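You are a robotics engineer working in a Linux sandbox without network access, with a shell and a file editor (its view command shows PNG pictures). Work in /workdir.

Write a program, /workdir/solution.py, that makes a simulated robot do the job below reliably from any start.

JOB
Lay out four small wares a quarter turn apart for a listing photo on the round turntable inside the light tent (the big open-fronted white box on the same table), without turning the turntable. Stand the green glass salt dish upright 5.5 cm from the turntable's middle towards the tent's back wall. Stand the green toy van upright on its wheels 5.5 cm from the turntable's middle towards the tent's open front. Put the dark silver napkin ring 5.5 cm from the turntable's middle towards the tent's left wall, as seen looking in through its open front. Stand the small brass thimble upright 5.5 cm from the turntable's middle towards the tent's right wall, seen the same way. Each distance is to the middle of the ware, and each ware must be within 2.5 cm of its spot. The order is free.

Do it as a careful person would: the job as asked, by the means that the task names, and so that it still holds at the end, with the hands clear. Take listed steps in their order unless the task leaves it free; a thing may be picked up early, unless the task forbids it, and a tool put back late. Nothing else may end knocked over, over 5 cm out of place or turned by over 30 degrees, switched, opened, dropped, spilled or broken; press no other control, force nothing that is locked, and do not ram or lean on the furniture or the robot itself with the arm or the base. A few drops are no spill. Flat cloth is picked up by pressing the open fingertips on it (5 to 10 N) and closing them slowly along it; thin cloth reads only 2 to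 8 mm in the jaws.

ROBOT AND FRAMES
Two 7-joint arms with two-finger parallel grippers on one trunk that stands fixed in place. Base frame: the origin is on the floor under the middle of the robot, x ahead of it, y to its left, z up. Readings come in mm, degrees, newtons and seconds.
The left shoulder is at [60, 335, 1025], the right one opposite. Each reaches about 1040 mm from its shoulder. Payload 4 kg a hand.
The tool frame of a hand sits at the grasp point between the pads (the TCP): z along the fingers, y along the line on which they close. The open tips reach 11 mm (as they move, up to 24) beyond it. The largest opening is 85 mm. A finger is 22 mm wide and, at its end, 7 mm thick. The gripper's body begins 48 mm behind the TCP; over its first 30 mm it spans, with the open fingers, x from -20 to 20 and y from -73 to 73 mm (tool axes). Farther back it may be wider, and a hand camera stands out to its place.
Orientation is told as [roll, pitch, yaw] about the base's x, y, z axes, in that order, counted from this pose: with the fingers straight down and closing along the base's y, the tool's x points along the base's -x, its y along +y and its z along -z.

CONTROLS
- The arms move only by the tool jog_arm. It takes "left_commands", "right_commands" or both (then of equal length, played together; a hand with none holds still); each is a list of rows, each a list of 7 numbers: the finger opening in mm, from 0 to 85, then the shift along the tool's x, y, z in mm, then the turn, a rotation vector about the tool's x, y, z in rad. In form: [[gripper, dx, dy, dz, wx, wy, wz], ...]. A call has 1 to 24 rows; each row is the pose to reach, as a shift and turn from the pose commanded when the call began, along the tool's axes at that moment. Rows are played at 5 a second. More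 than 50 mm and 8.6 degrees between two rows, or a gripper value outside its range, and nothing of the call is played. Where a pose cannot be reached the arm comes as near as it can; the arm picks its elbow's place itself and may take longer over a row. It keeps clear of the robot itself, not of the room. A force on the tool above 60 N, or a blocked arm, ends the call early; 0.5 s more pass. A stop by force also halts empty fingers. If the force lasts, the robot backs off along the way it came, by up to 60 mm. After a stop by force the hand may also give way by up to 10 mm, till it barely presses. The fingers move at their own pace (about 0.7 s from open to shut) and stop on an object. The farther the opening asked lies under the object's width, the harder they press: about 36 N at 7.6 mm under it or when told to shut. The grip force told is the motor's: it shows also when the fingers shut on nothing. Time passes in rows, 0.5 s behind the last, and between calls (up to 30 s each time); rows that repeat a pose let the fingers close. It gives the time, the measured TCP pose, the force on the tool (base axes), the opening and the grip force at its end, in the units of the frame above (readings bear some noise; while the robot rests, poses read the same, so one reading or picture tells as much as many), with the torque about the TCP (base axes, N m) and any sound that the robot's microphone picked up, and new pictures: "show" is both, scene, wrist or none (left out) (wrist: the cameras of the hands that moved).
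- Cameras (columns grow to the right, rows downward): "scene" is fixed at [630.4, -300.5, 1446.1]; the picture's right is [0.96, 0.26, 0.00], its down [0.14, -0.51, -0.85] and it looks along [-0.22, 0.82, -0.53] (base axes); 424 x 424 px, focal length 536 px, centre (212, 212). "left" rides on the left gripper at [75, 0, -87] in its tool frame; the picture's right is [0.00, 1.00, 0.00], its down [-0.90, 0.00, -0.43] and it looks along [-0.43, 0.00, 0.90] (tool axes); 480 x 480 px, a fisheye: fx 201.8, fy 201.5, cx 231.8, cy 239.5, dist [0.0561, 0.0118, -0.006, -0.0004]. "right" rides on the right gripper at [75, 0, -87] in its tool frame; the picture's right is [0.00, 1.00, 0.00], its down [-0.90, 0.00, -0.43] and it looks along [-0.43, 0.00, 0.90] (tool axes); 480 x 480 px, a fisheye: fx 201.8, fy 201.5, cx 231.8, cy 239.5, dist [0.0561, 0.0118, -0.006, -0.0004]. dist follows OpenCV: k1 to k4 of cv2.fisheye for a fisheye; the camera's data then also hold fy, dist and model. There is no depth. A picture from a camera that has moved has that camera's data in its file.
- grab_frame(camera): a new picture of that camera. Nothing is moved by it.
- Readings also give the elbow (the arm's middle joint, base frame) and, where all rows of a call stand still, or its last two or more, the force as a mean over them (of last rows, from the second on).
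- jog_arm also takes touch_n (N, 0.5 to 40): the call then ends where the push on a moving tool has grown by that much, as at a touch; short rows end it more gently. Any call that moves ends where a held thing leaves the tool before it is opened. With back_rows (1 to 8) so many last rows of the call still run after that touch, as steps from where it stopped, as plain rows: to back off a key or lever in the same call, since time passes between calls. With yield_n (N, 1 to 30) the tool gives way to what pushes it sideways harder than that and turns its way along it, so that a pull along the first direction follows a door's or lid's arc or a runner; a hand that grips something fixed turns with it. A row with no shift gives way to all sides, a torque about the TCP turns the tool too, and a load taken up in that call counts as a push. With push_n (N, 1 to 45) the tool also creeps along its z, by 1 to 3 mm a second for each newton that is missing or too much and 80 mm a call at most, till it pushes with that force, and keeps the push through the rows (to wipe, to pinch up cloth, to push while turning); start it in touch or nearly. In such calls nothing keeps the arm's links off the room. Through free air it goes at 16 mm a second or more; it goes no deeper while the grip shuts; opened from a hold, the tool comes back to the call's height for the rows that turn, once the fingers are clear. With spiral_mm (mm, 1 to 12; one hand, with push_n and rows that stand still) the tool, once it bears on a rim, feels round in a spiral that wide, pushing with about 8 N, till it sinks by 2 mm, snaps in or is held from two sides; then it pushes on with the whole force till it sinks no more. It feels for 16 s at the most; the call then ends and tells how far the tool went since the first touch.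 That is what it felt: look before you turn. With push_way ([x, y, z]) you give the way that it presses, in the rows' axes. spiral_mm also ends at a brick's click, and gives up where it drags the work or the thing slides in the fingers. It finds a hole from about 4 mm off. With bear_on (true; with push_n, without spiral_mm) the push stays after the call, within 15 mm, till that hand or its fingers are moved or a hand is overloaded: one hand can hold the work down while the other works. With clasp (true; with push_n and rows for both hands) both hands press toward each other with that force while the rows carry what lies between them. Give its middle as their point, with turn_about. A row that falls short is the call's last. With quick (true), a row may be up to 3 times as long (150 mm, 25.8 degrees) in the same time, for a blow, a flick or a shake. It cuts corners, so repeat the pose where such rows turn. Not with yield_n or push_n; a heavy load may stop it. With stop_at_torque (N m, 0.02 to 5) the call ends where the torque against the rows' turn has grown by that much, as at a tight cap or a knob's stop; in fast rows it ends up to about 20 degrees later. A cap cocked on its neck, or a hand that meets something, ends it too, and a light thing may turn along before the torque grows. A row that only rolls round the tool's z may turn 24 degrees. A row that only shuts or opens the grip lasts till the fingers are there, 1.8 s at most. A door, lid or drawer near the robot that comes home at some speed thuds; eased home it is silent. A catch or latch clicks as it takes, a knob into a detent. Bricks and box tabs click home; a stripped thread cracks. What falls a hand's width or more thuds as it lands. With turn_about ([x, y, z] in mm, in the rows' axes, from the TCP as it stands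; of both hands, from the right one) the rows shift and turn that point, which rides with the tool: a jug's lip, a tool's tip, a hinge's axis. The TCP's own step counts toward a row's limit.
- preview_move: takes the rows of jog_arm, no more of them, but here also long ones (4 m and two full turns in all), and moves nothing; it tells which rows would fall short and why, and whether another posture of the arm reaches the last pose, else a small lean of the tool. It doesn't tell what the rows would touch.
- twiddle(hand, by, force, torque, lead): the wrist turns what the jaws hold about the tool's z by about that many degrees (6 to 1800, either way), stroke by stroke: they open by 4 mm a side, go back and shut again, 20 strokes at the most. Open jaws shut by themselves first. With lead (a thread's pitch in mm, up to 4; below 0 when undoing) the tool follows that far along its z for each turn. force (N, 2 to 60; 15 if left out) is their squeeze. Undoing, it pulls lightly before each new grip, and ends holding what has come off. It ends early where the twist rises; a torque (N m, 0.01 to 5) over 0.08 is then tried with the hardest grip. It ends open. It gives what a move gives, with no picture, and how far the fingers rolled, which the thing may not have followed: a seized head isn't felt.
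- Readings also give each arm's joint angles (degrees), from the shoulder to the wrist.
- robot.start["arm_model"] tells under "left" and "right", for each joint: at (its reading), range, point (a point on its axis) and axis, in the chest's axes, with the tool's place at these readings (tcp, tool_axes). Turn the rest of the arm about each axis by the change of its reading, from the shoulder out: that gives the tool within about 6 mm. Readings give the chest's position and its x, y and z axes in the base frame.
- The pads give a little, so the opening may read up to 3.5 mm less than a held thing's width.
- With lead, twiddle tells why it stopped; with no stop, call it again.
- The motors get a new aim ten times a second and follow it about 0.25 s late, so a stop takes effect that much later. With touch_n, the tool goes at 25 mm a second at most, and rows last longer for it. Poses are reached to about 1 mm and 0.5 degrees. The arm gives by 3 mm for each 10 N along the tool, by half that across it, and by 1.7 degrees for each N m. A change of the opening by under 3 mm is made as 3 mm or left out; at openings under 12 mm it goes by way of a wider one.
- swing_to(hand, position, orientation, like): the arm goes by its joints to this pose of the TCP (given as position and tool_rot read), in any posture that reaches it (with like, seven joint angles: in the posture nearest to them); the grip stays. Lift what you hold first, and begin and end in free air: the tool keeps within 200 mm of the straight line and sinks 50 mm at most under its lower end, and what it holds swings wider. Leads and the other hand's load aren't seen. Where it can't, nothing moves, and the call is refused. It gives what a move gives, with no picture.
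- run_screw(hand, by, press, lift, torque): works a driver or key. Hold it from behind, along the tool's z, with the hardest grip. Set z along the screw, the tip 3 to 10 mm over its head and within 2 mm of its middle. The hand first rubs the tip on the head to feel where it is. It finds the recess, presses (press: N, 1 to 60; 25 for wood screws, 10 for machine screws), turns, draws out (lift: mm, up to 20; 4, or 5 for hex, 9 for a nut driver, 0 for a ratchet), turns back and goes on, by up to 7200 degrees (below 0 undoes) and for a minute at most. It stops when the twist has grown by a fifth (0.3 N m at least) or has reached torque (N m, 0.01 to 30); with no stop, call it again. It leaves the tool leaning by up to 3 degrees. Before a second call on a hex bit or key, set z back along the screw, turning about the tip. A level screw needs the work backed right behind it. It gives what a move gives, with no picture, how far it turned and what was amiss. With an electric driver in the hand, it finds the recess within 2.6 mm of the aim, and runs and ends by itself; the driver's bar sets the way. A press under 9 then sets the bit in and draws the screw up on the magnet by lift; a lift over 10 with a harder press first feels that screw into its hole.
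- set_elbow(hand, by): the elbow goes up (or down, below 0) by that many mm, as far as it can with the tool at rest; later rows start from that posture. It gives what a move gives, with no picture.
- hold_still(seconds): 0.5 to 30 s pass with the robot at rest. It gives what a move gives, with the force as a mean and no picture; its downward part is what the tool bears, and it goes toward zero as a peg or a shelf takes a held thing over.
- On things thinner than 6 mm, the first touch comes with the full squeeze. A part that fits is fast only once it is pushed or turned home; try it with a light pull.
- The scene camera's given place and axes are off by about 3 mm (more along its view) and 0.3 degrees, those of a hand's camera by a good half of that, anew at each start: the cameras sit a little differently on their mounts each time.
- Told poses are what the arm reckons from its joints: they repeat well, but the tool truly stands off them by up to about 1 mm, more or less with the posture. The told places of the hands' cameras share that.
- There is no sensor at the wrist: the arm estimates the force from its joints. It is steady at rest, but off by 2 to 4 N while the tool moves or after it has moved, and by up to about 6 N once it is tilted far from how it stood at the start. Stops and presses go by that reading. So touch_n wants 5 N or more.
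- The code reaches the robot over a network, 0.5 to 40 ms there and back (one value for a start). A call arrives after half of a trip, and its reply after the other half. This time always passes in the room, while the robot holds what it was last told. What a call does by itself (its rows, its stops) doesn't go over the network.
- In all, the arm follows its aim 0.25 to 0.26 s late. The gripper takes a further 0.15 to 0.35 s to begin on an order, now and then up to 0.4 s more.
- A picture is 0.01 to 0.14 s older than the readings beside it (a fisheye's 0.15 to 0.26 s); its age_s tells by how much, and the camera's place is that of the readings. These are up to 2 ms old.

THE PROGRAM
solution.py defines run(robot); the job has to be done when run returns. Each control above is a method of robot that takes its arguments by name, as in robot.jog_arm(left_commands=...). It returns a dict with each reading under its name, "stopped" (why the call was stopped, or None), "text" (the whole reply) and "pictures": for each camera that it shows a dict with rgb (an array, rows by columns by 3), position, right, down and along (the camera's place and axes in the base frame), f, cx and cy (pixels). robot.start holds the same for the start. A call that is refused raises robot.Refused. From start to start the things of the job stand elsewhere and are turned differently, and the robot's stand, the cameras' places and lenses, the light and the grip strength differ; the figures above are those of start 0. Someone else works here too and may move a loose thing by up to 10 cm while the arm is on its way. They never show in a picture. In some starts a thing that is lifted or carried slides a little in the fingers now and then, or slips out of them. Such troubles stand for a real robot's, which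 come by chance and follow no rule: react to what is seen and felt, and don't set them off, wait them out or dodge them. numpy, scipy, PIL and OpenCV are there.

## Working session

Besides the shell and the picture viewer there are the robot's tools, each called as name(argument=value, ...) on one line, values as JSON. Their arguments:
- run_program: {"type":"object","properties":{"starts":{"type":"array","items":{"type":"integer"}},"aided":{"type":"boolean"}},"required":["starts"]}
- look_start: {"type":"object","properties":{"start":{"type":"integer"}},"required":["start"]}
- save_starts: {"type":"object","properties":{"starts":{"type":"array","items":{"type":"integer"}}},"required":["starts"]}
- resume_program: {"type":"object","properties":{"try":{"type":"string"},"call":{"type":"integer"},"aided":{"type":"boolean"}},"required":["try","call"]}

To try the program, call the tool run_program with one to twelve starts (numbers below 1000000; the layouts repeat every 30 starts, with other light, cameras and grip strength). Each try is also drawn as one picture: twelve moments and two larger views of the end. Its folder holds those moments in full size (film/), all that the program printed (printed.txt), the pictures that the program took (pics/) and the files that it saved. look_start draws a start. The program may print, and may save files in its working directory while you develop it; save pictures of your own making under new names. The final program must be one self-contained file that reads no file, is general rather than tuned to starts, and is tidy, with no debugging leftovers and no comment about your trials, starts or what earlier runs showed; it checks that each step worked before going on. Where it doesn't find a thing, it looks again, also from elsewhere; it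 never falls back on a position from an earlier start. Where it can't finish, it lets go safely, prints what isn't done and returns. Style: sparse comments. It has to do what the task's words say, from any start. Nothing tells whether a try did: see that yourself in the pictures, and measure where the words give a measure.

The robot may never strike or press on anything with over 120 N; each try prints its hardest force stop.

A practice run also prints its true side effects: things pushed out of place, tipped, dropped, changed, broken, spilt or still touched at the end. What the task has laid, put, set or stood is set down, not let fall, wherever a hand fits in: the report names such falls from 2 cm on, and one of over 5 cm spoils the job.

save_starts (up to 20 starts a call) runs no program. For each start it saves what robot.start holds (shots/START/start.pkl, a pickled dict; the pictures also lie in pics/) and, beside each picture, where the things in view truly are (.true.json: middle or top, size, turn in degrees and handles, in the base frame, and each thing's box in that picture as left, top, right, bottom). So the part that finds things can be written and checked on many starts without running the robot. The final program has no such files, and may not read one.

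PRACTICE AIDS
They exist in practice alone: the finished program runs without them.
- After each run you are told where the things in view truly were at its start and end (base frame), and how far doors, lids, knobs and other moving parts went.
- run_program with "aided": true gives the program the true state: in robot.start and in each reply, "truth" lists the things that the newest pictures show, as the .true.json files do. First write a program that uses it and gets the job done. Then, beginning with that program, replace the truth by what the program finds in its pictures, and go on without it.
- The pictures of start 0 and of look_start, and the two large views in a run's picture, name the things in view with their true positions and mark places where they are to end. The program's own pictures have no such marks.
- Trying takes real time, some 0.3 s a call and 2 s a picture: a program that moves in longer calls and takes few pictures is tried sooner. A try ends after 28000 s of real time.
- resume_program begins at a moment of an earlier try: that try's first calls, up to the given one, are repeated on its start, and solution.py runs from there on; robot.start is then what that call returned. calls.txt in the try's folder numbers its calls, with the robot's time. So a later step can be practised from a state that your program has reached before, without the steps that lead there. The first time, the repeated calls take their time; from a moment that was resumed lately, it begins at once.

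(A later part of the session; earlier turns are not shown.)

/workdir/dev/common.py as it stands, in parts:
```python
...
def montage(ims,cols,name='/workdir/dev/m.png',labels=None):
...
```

View /workdir/runs/023_start3024/film.png

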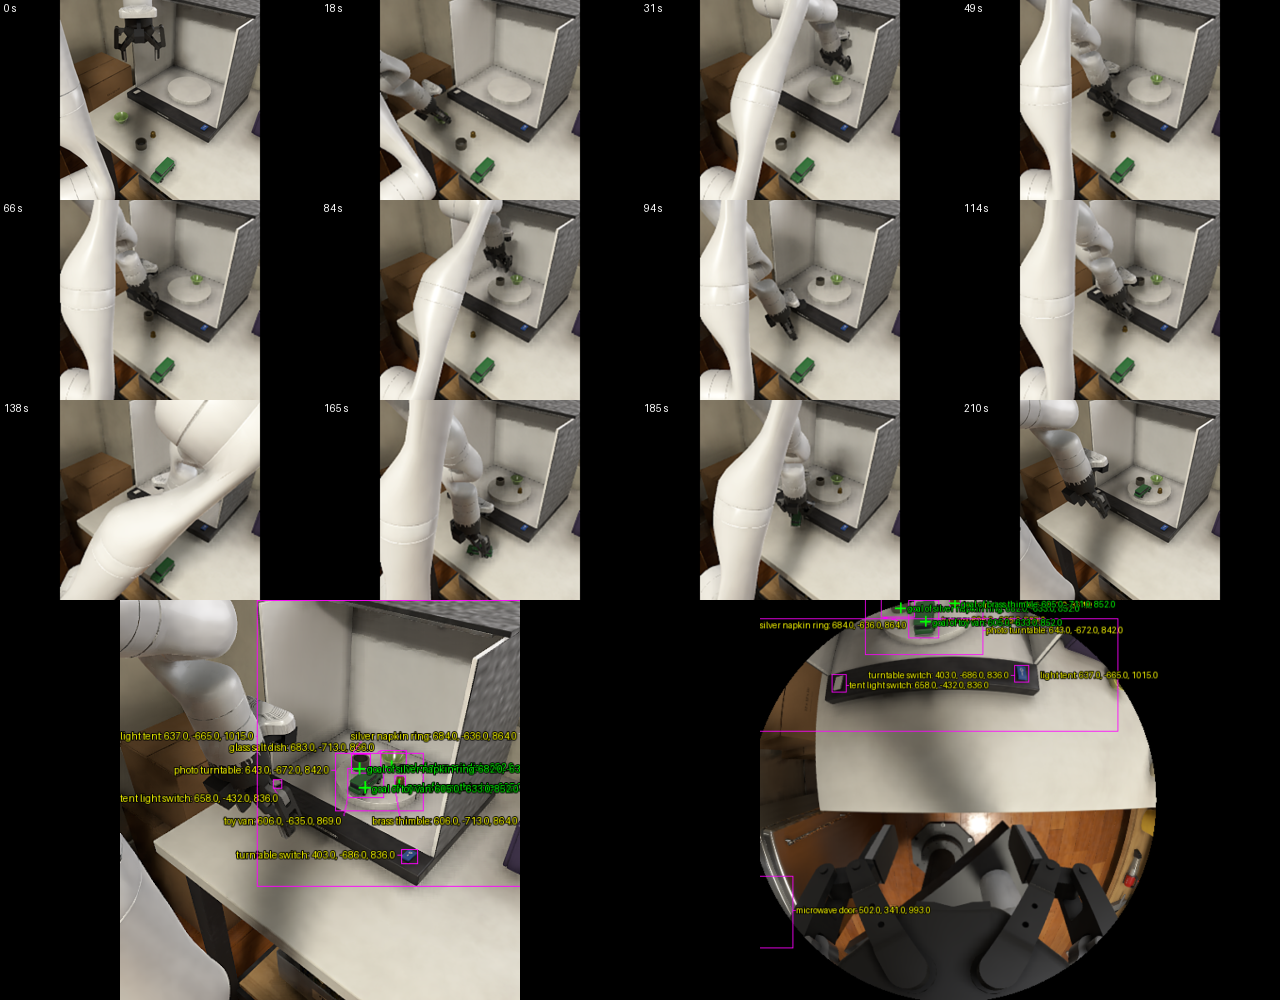

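```bash
cd /workdir/dev; python - <<'E'
import glob,numpy as np
from PIL import Image
from common import montage
ims=[];labs=[]
for d in sorted(glob.glob('/workdir/runs/023_*')):
    f=sorted(glob.glob(d+'/pics/*.png'))[-3]
    ims.append(np.array(Image.open(f).convert('RGB').crop((110,60,370,320)).resize((390,390),Image.LANCZOS))); labs.append(d[-4:])
montage(ims,4,labels=labs)
fs=sorted(glob.glob('/workdir/runs/023_start3017/pics/*.png'))[3:]
montage([np.array(Image.open(f).convert('RGB').resize((240,240),Image.LANCZOS)) for f in fs],8,name='/workdir/dev/m2.png',labels=[f.split('/')[-1][:3] for f in fs])
E
for s in 3005 3017 3023 3024; do echo $s $(awk '$4=="hold_still" && p=="hold_still"{print $1-1} {p=$4}' ../runs/023_start$s/calls.txt); done
```

```text
3005 61
3017 109
3023 54
3024 36 79 123
```

View /workdir/dev/m.png

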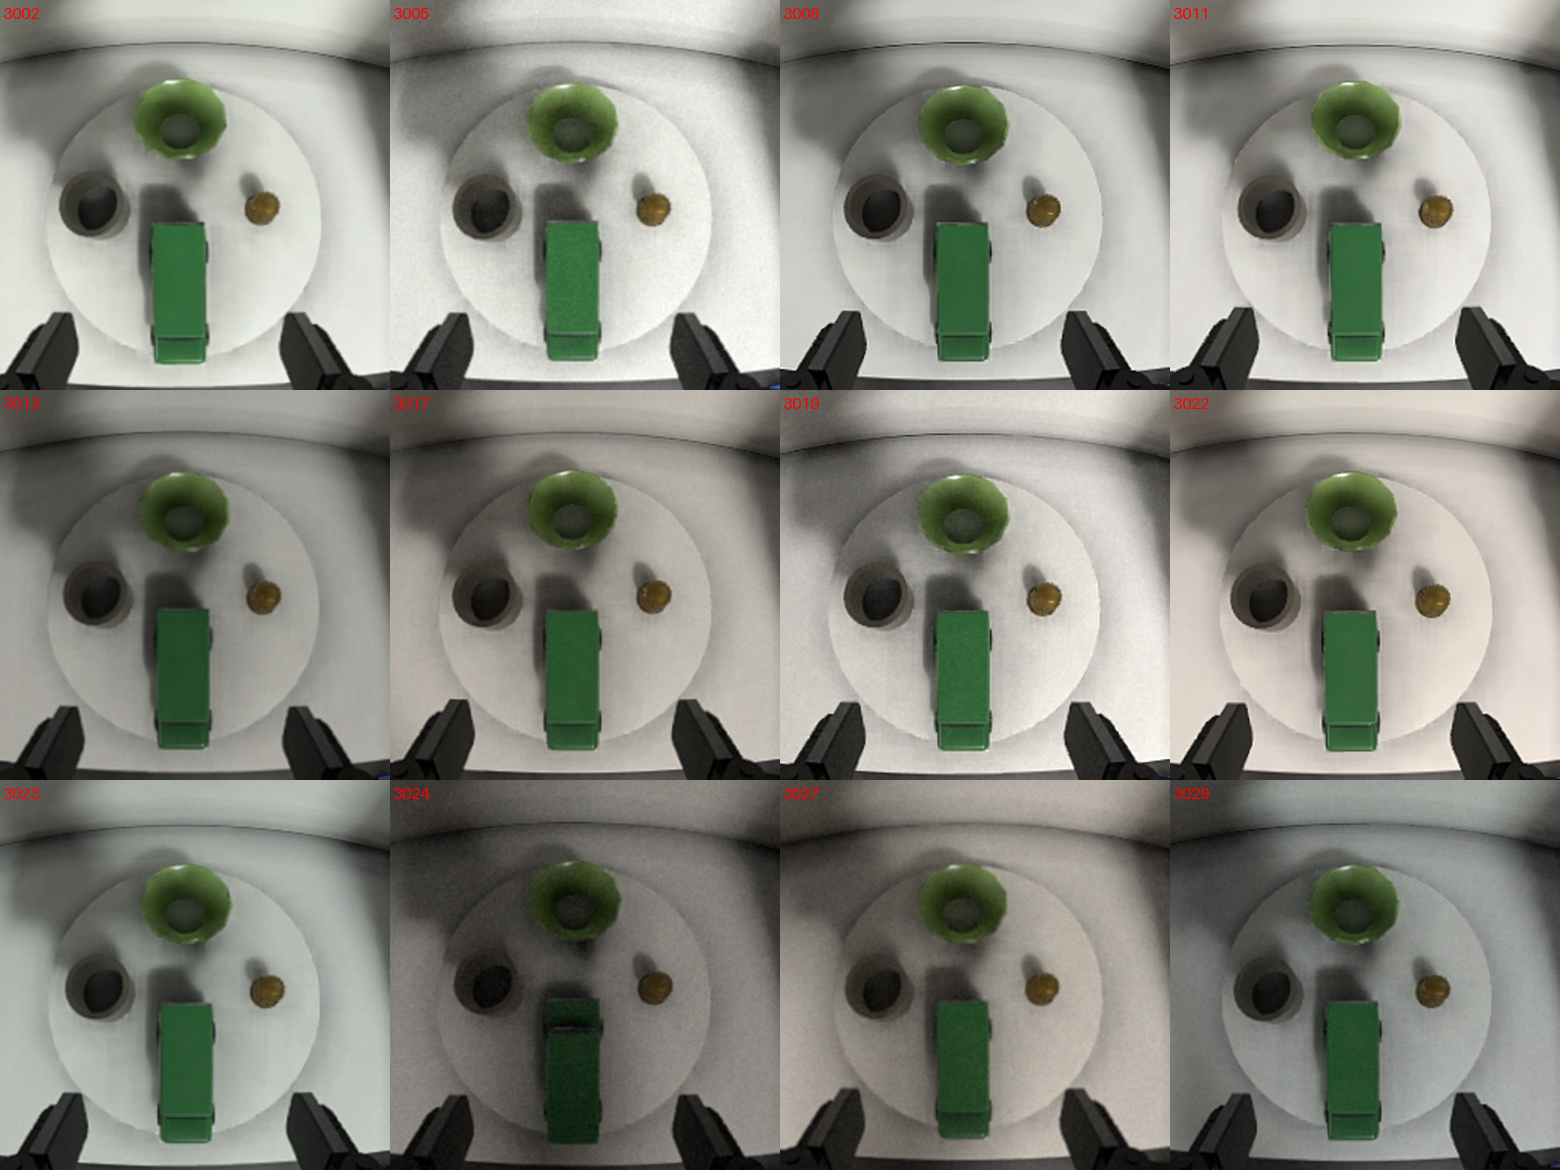

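View /workdir/dev/m2.png

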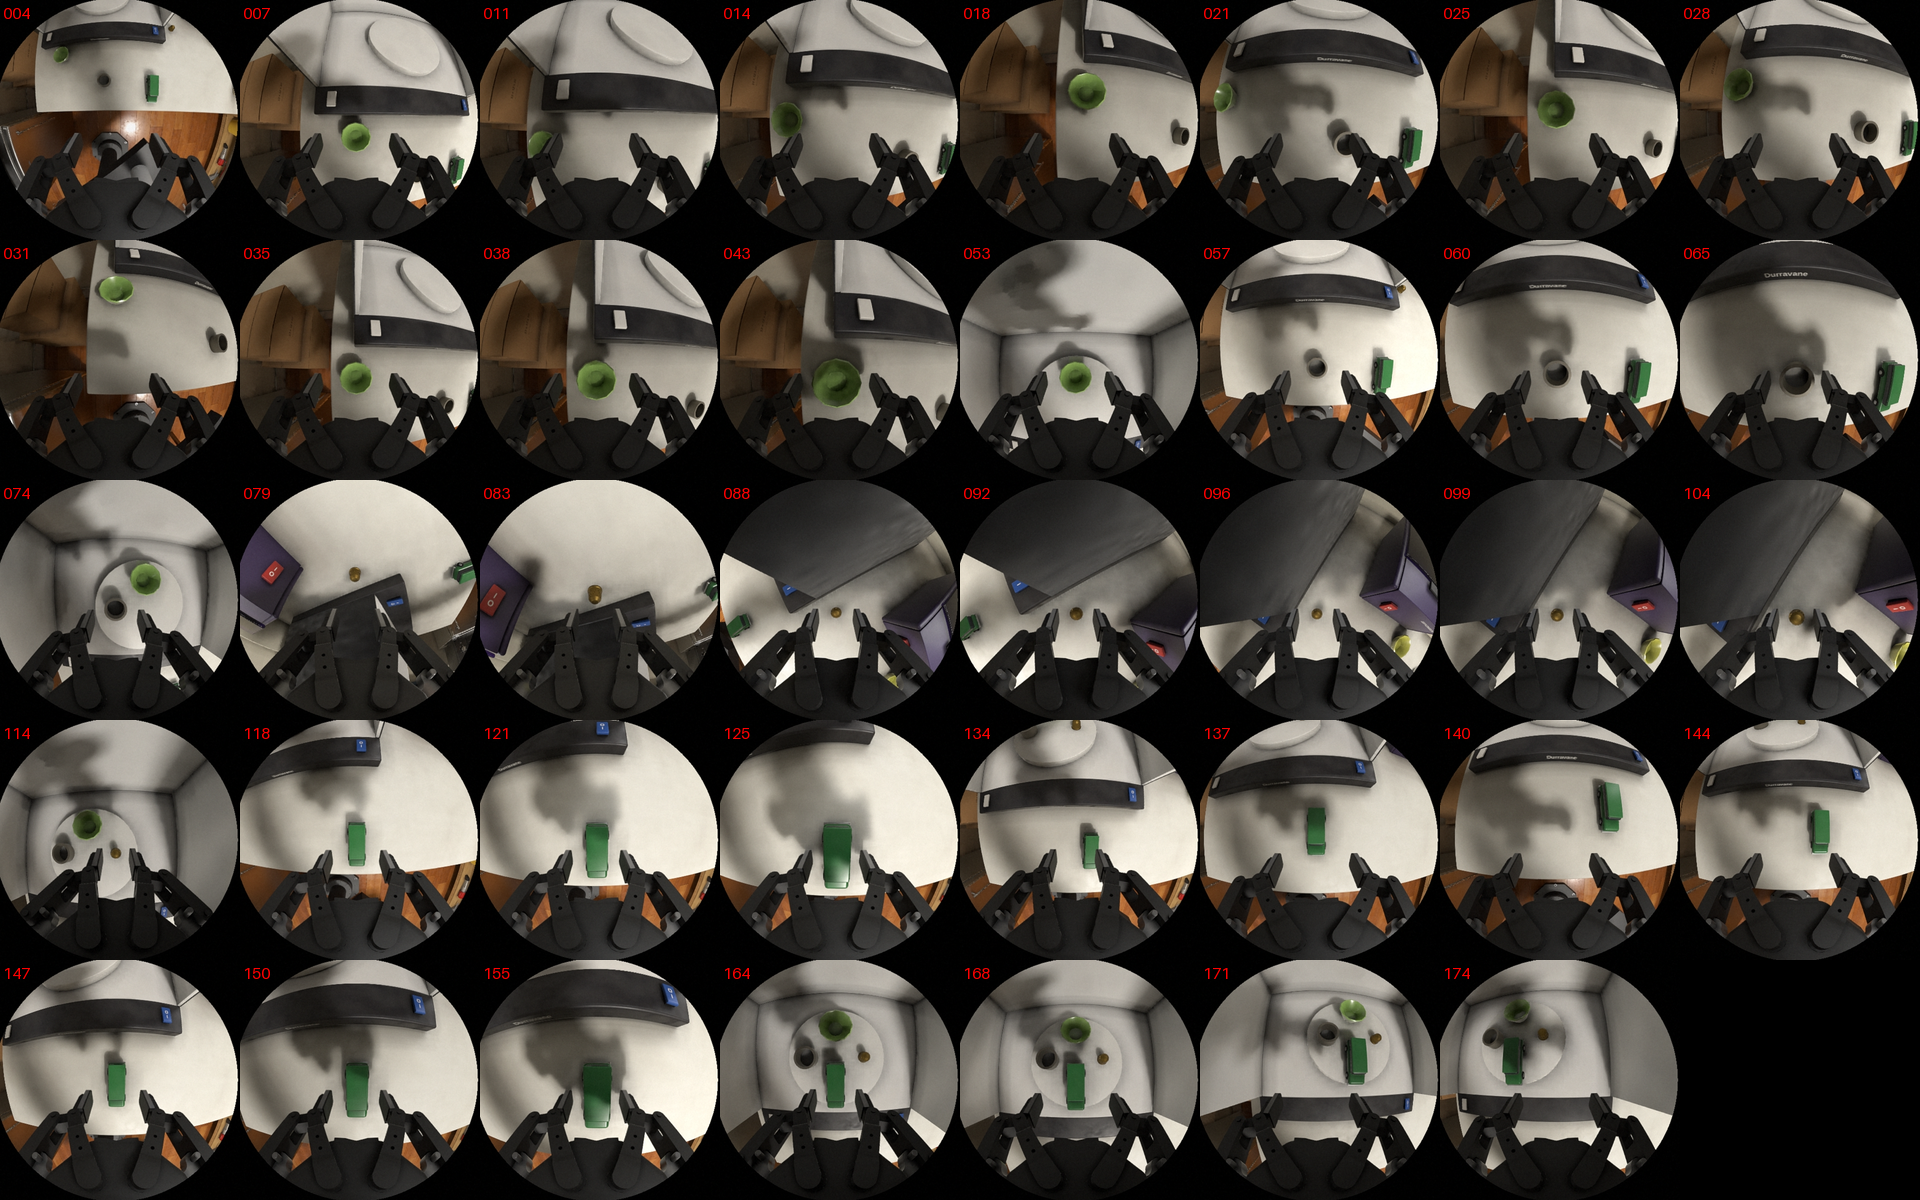

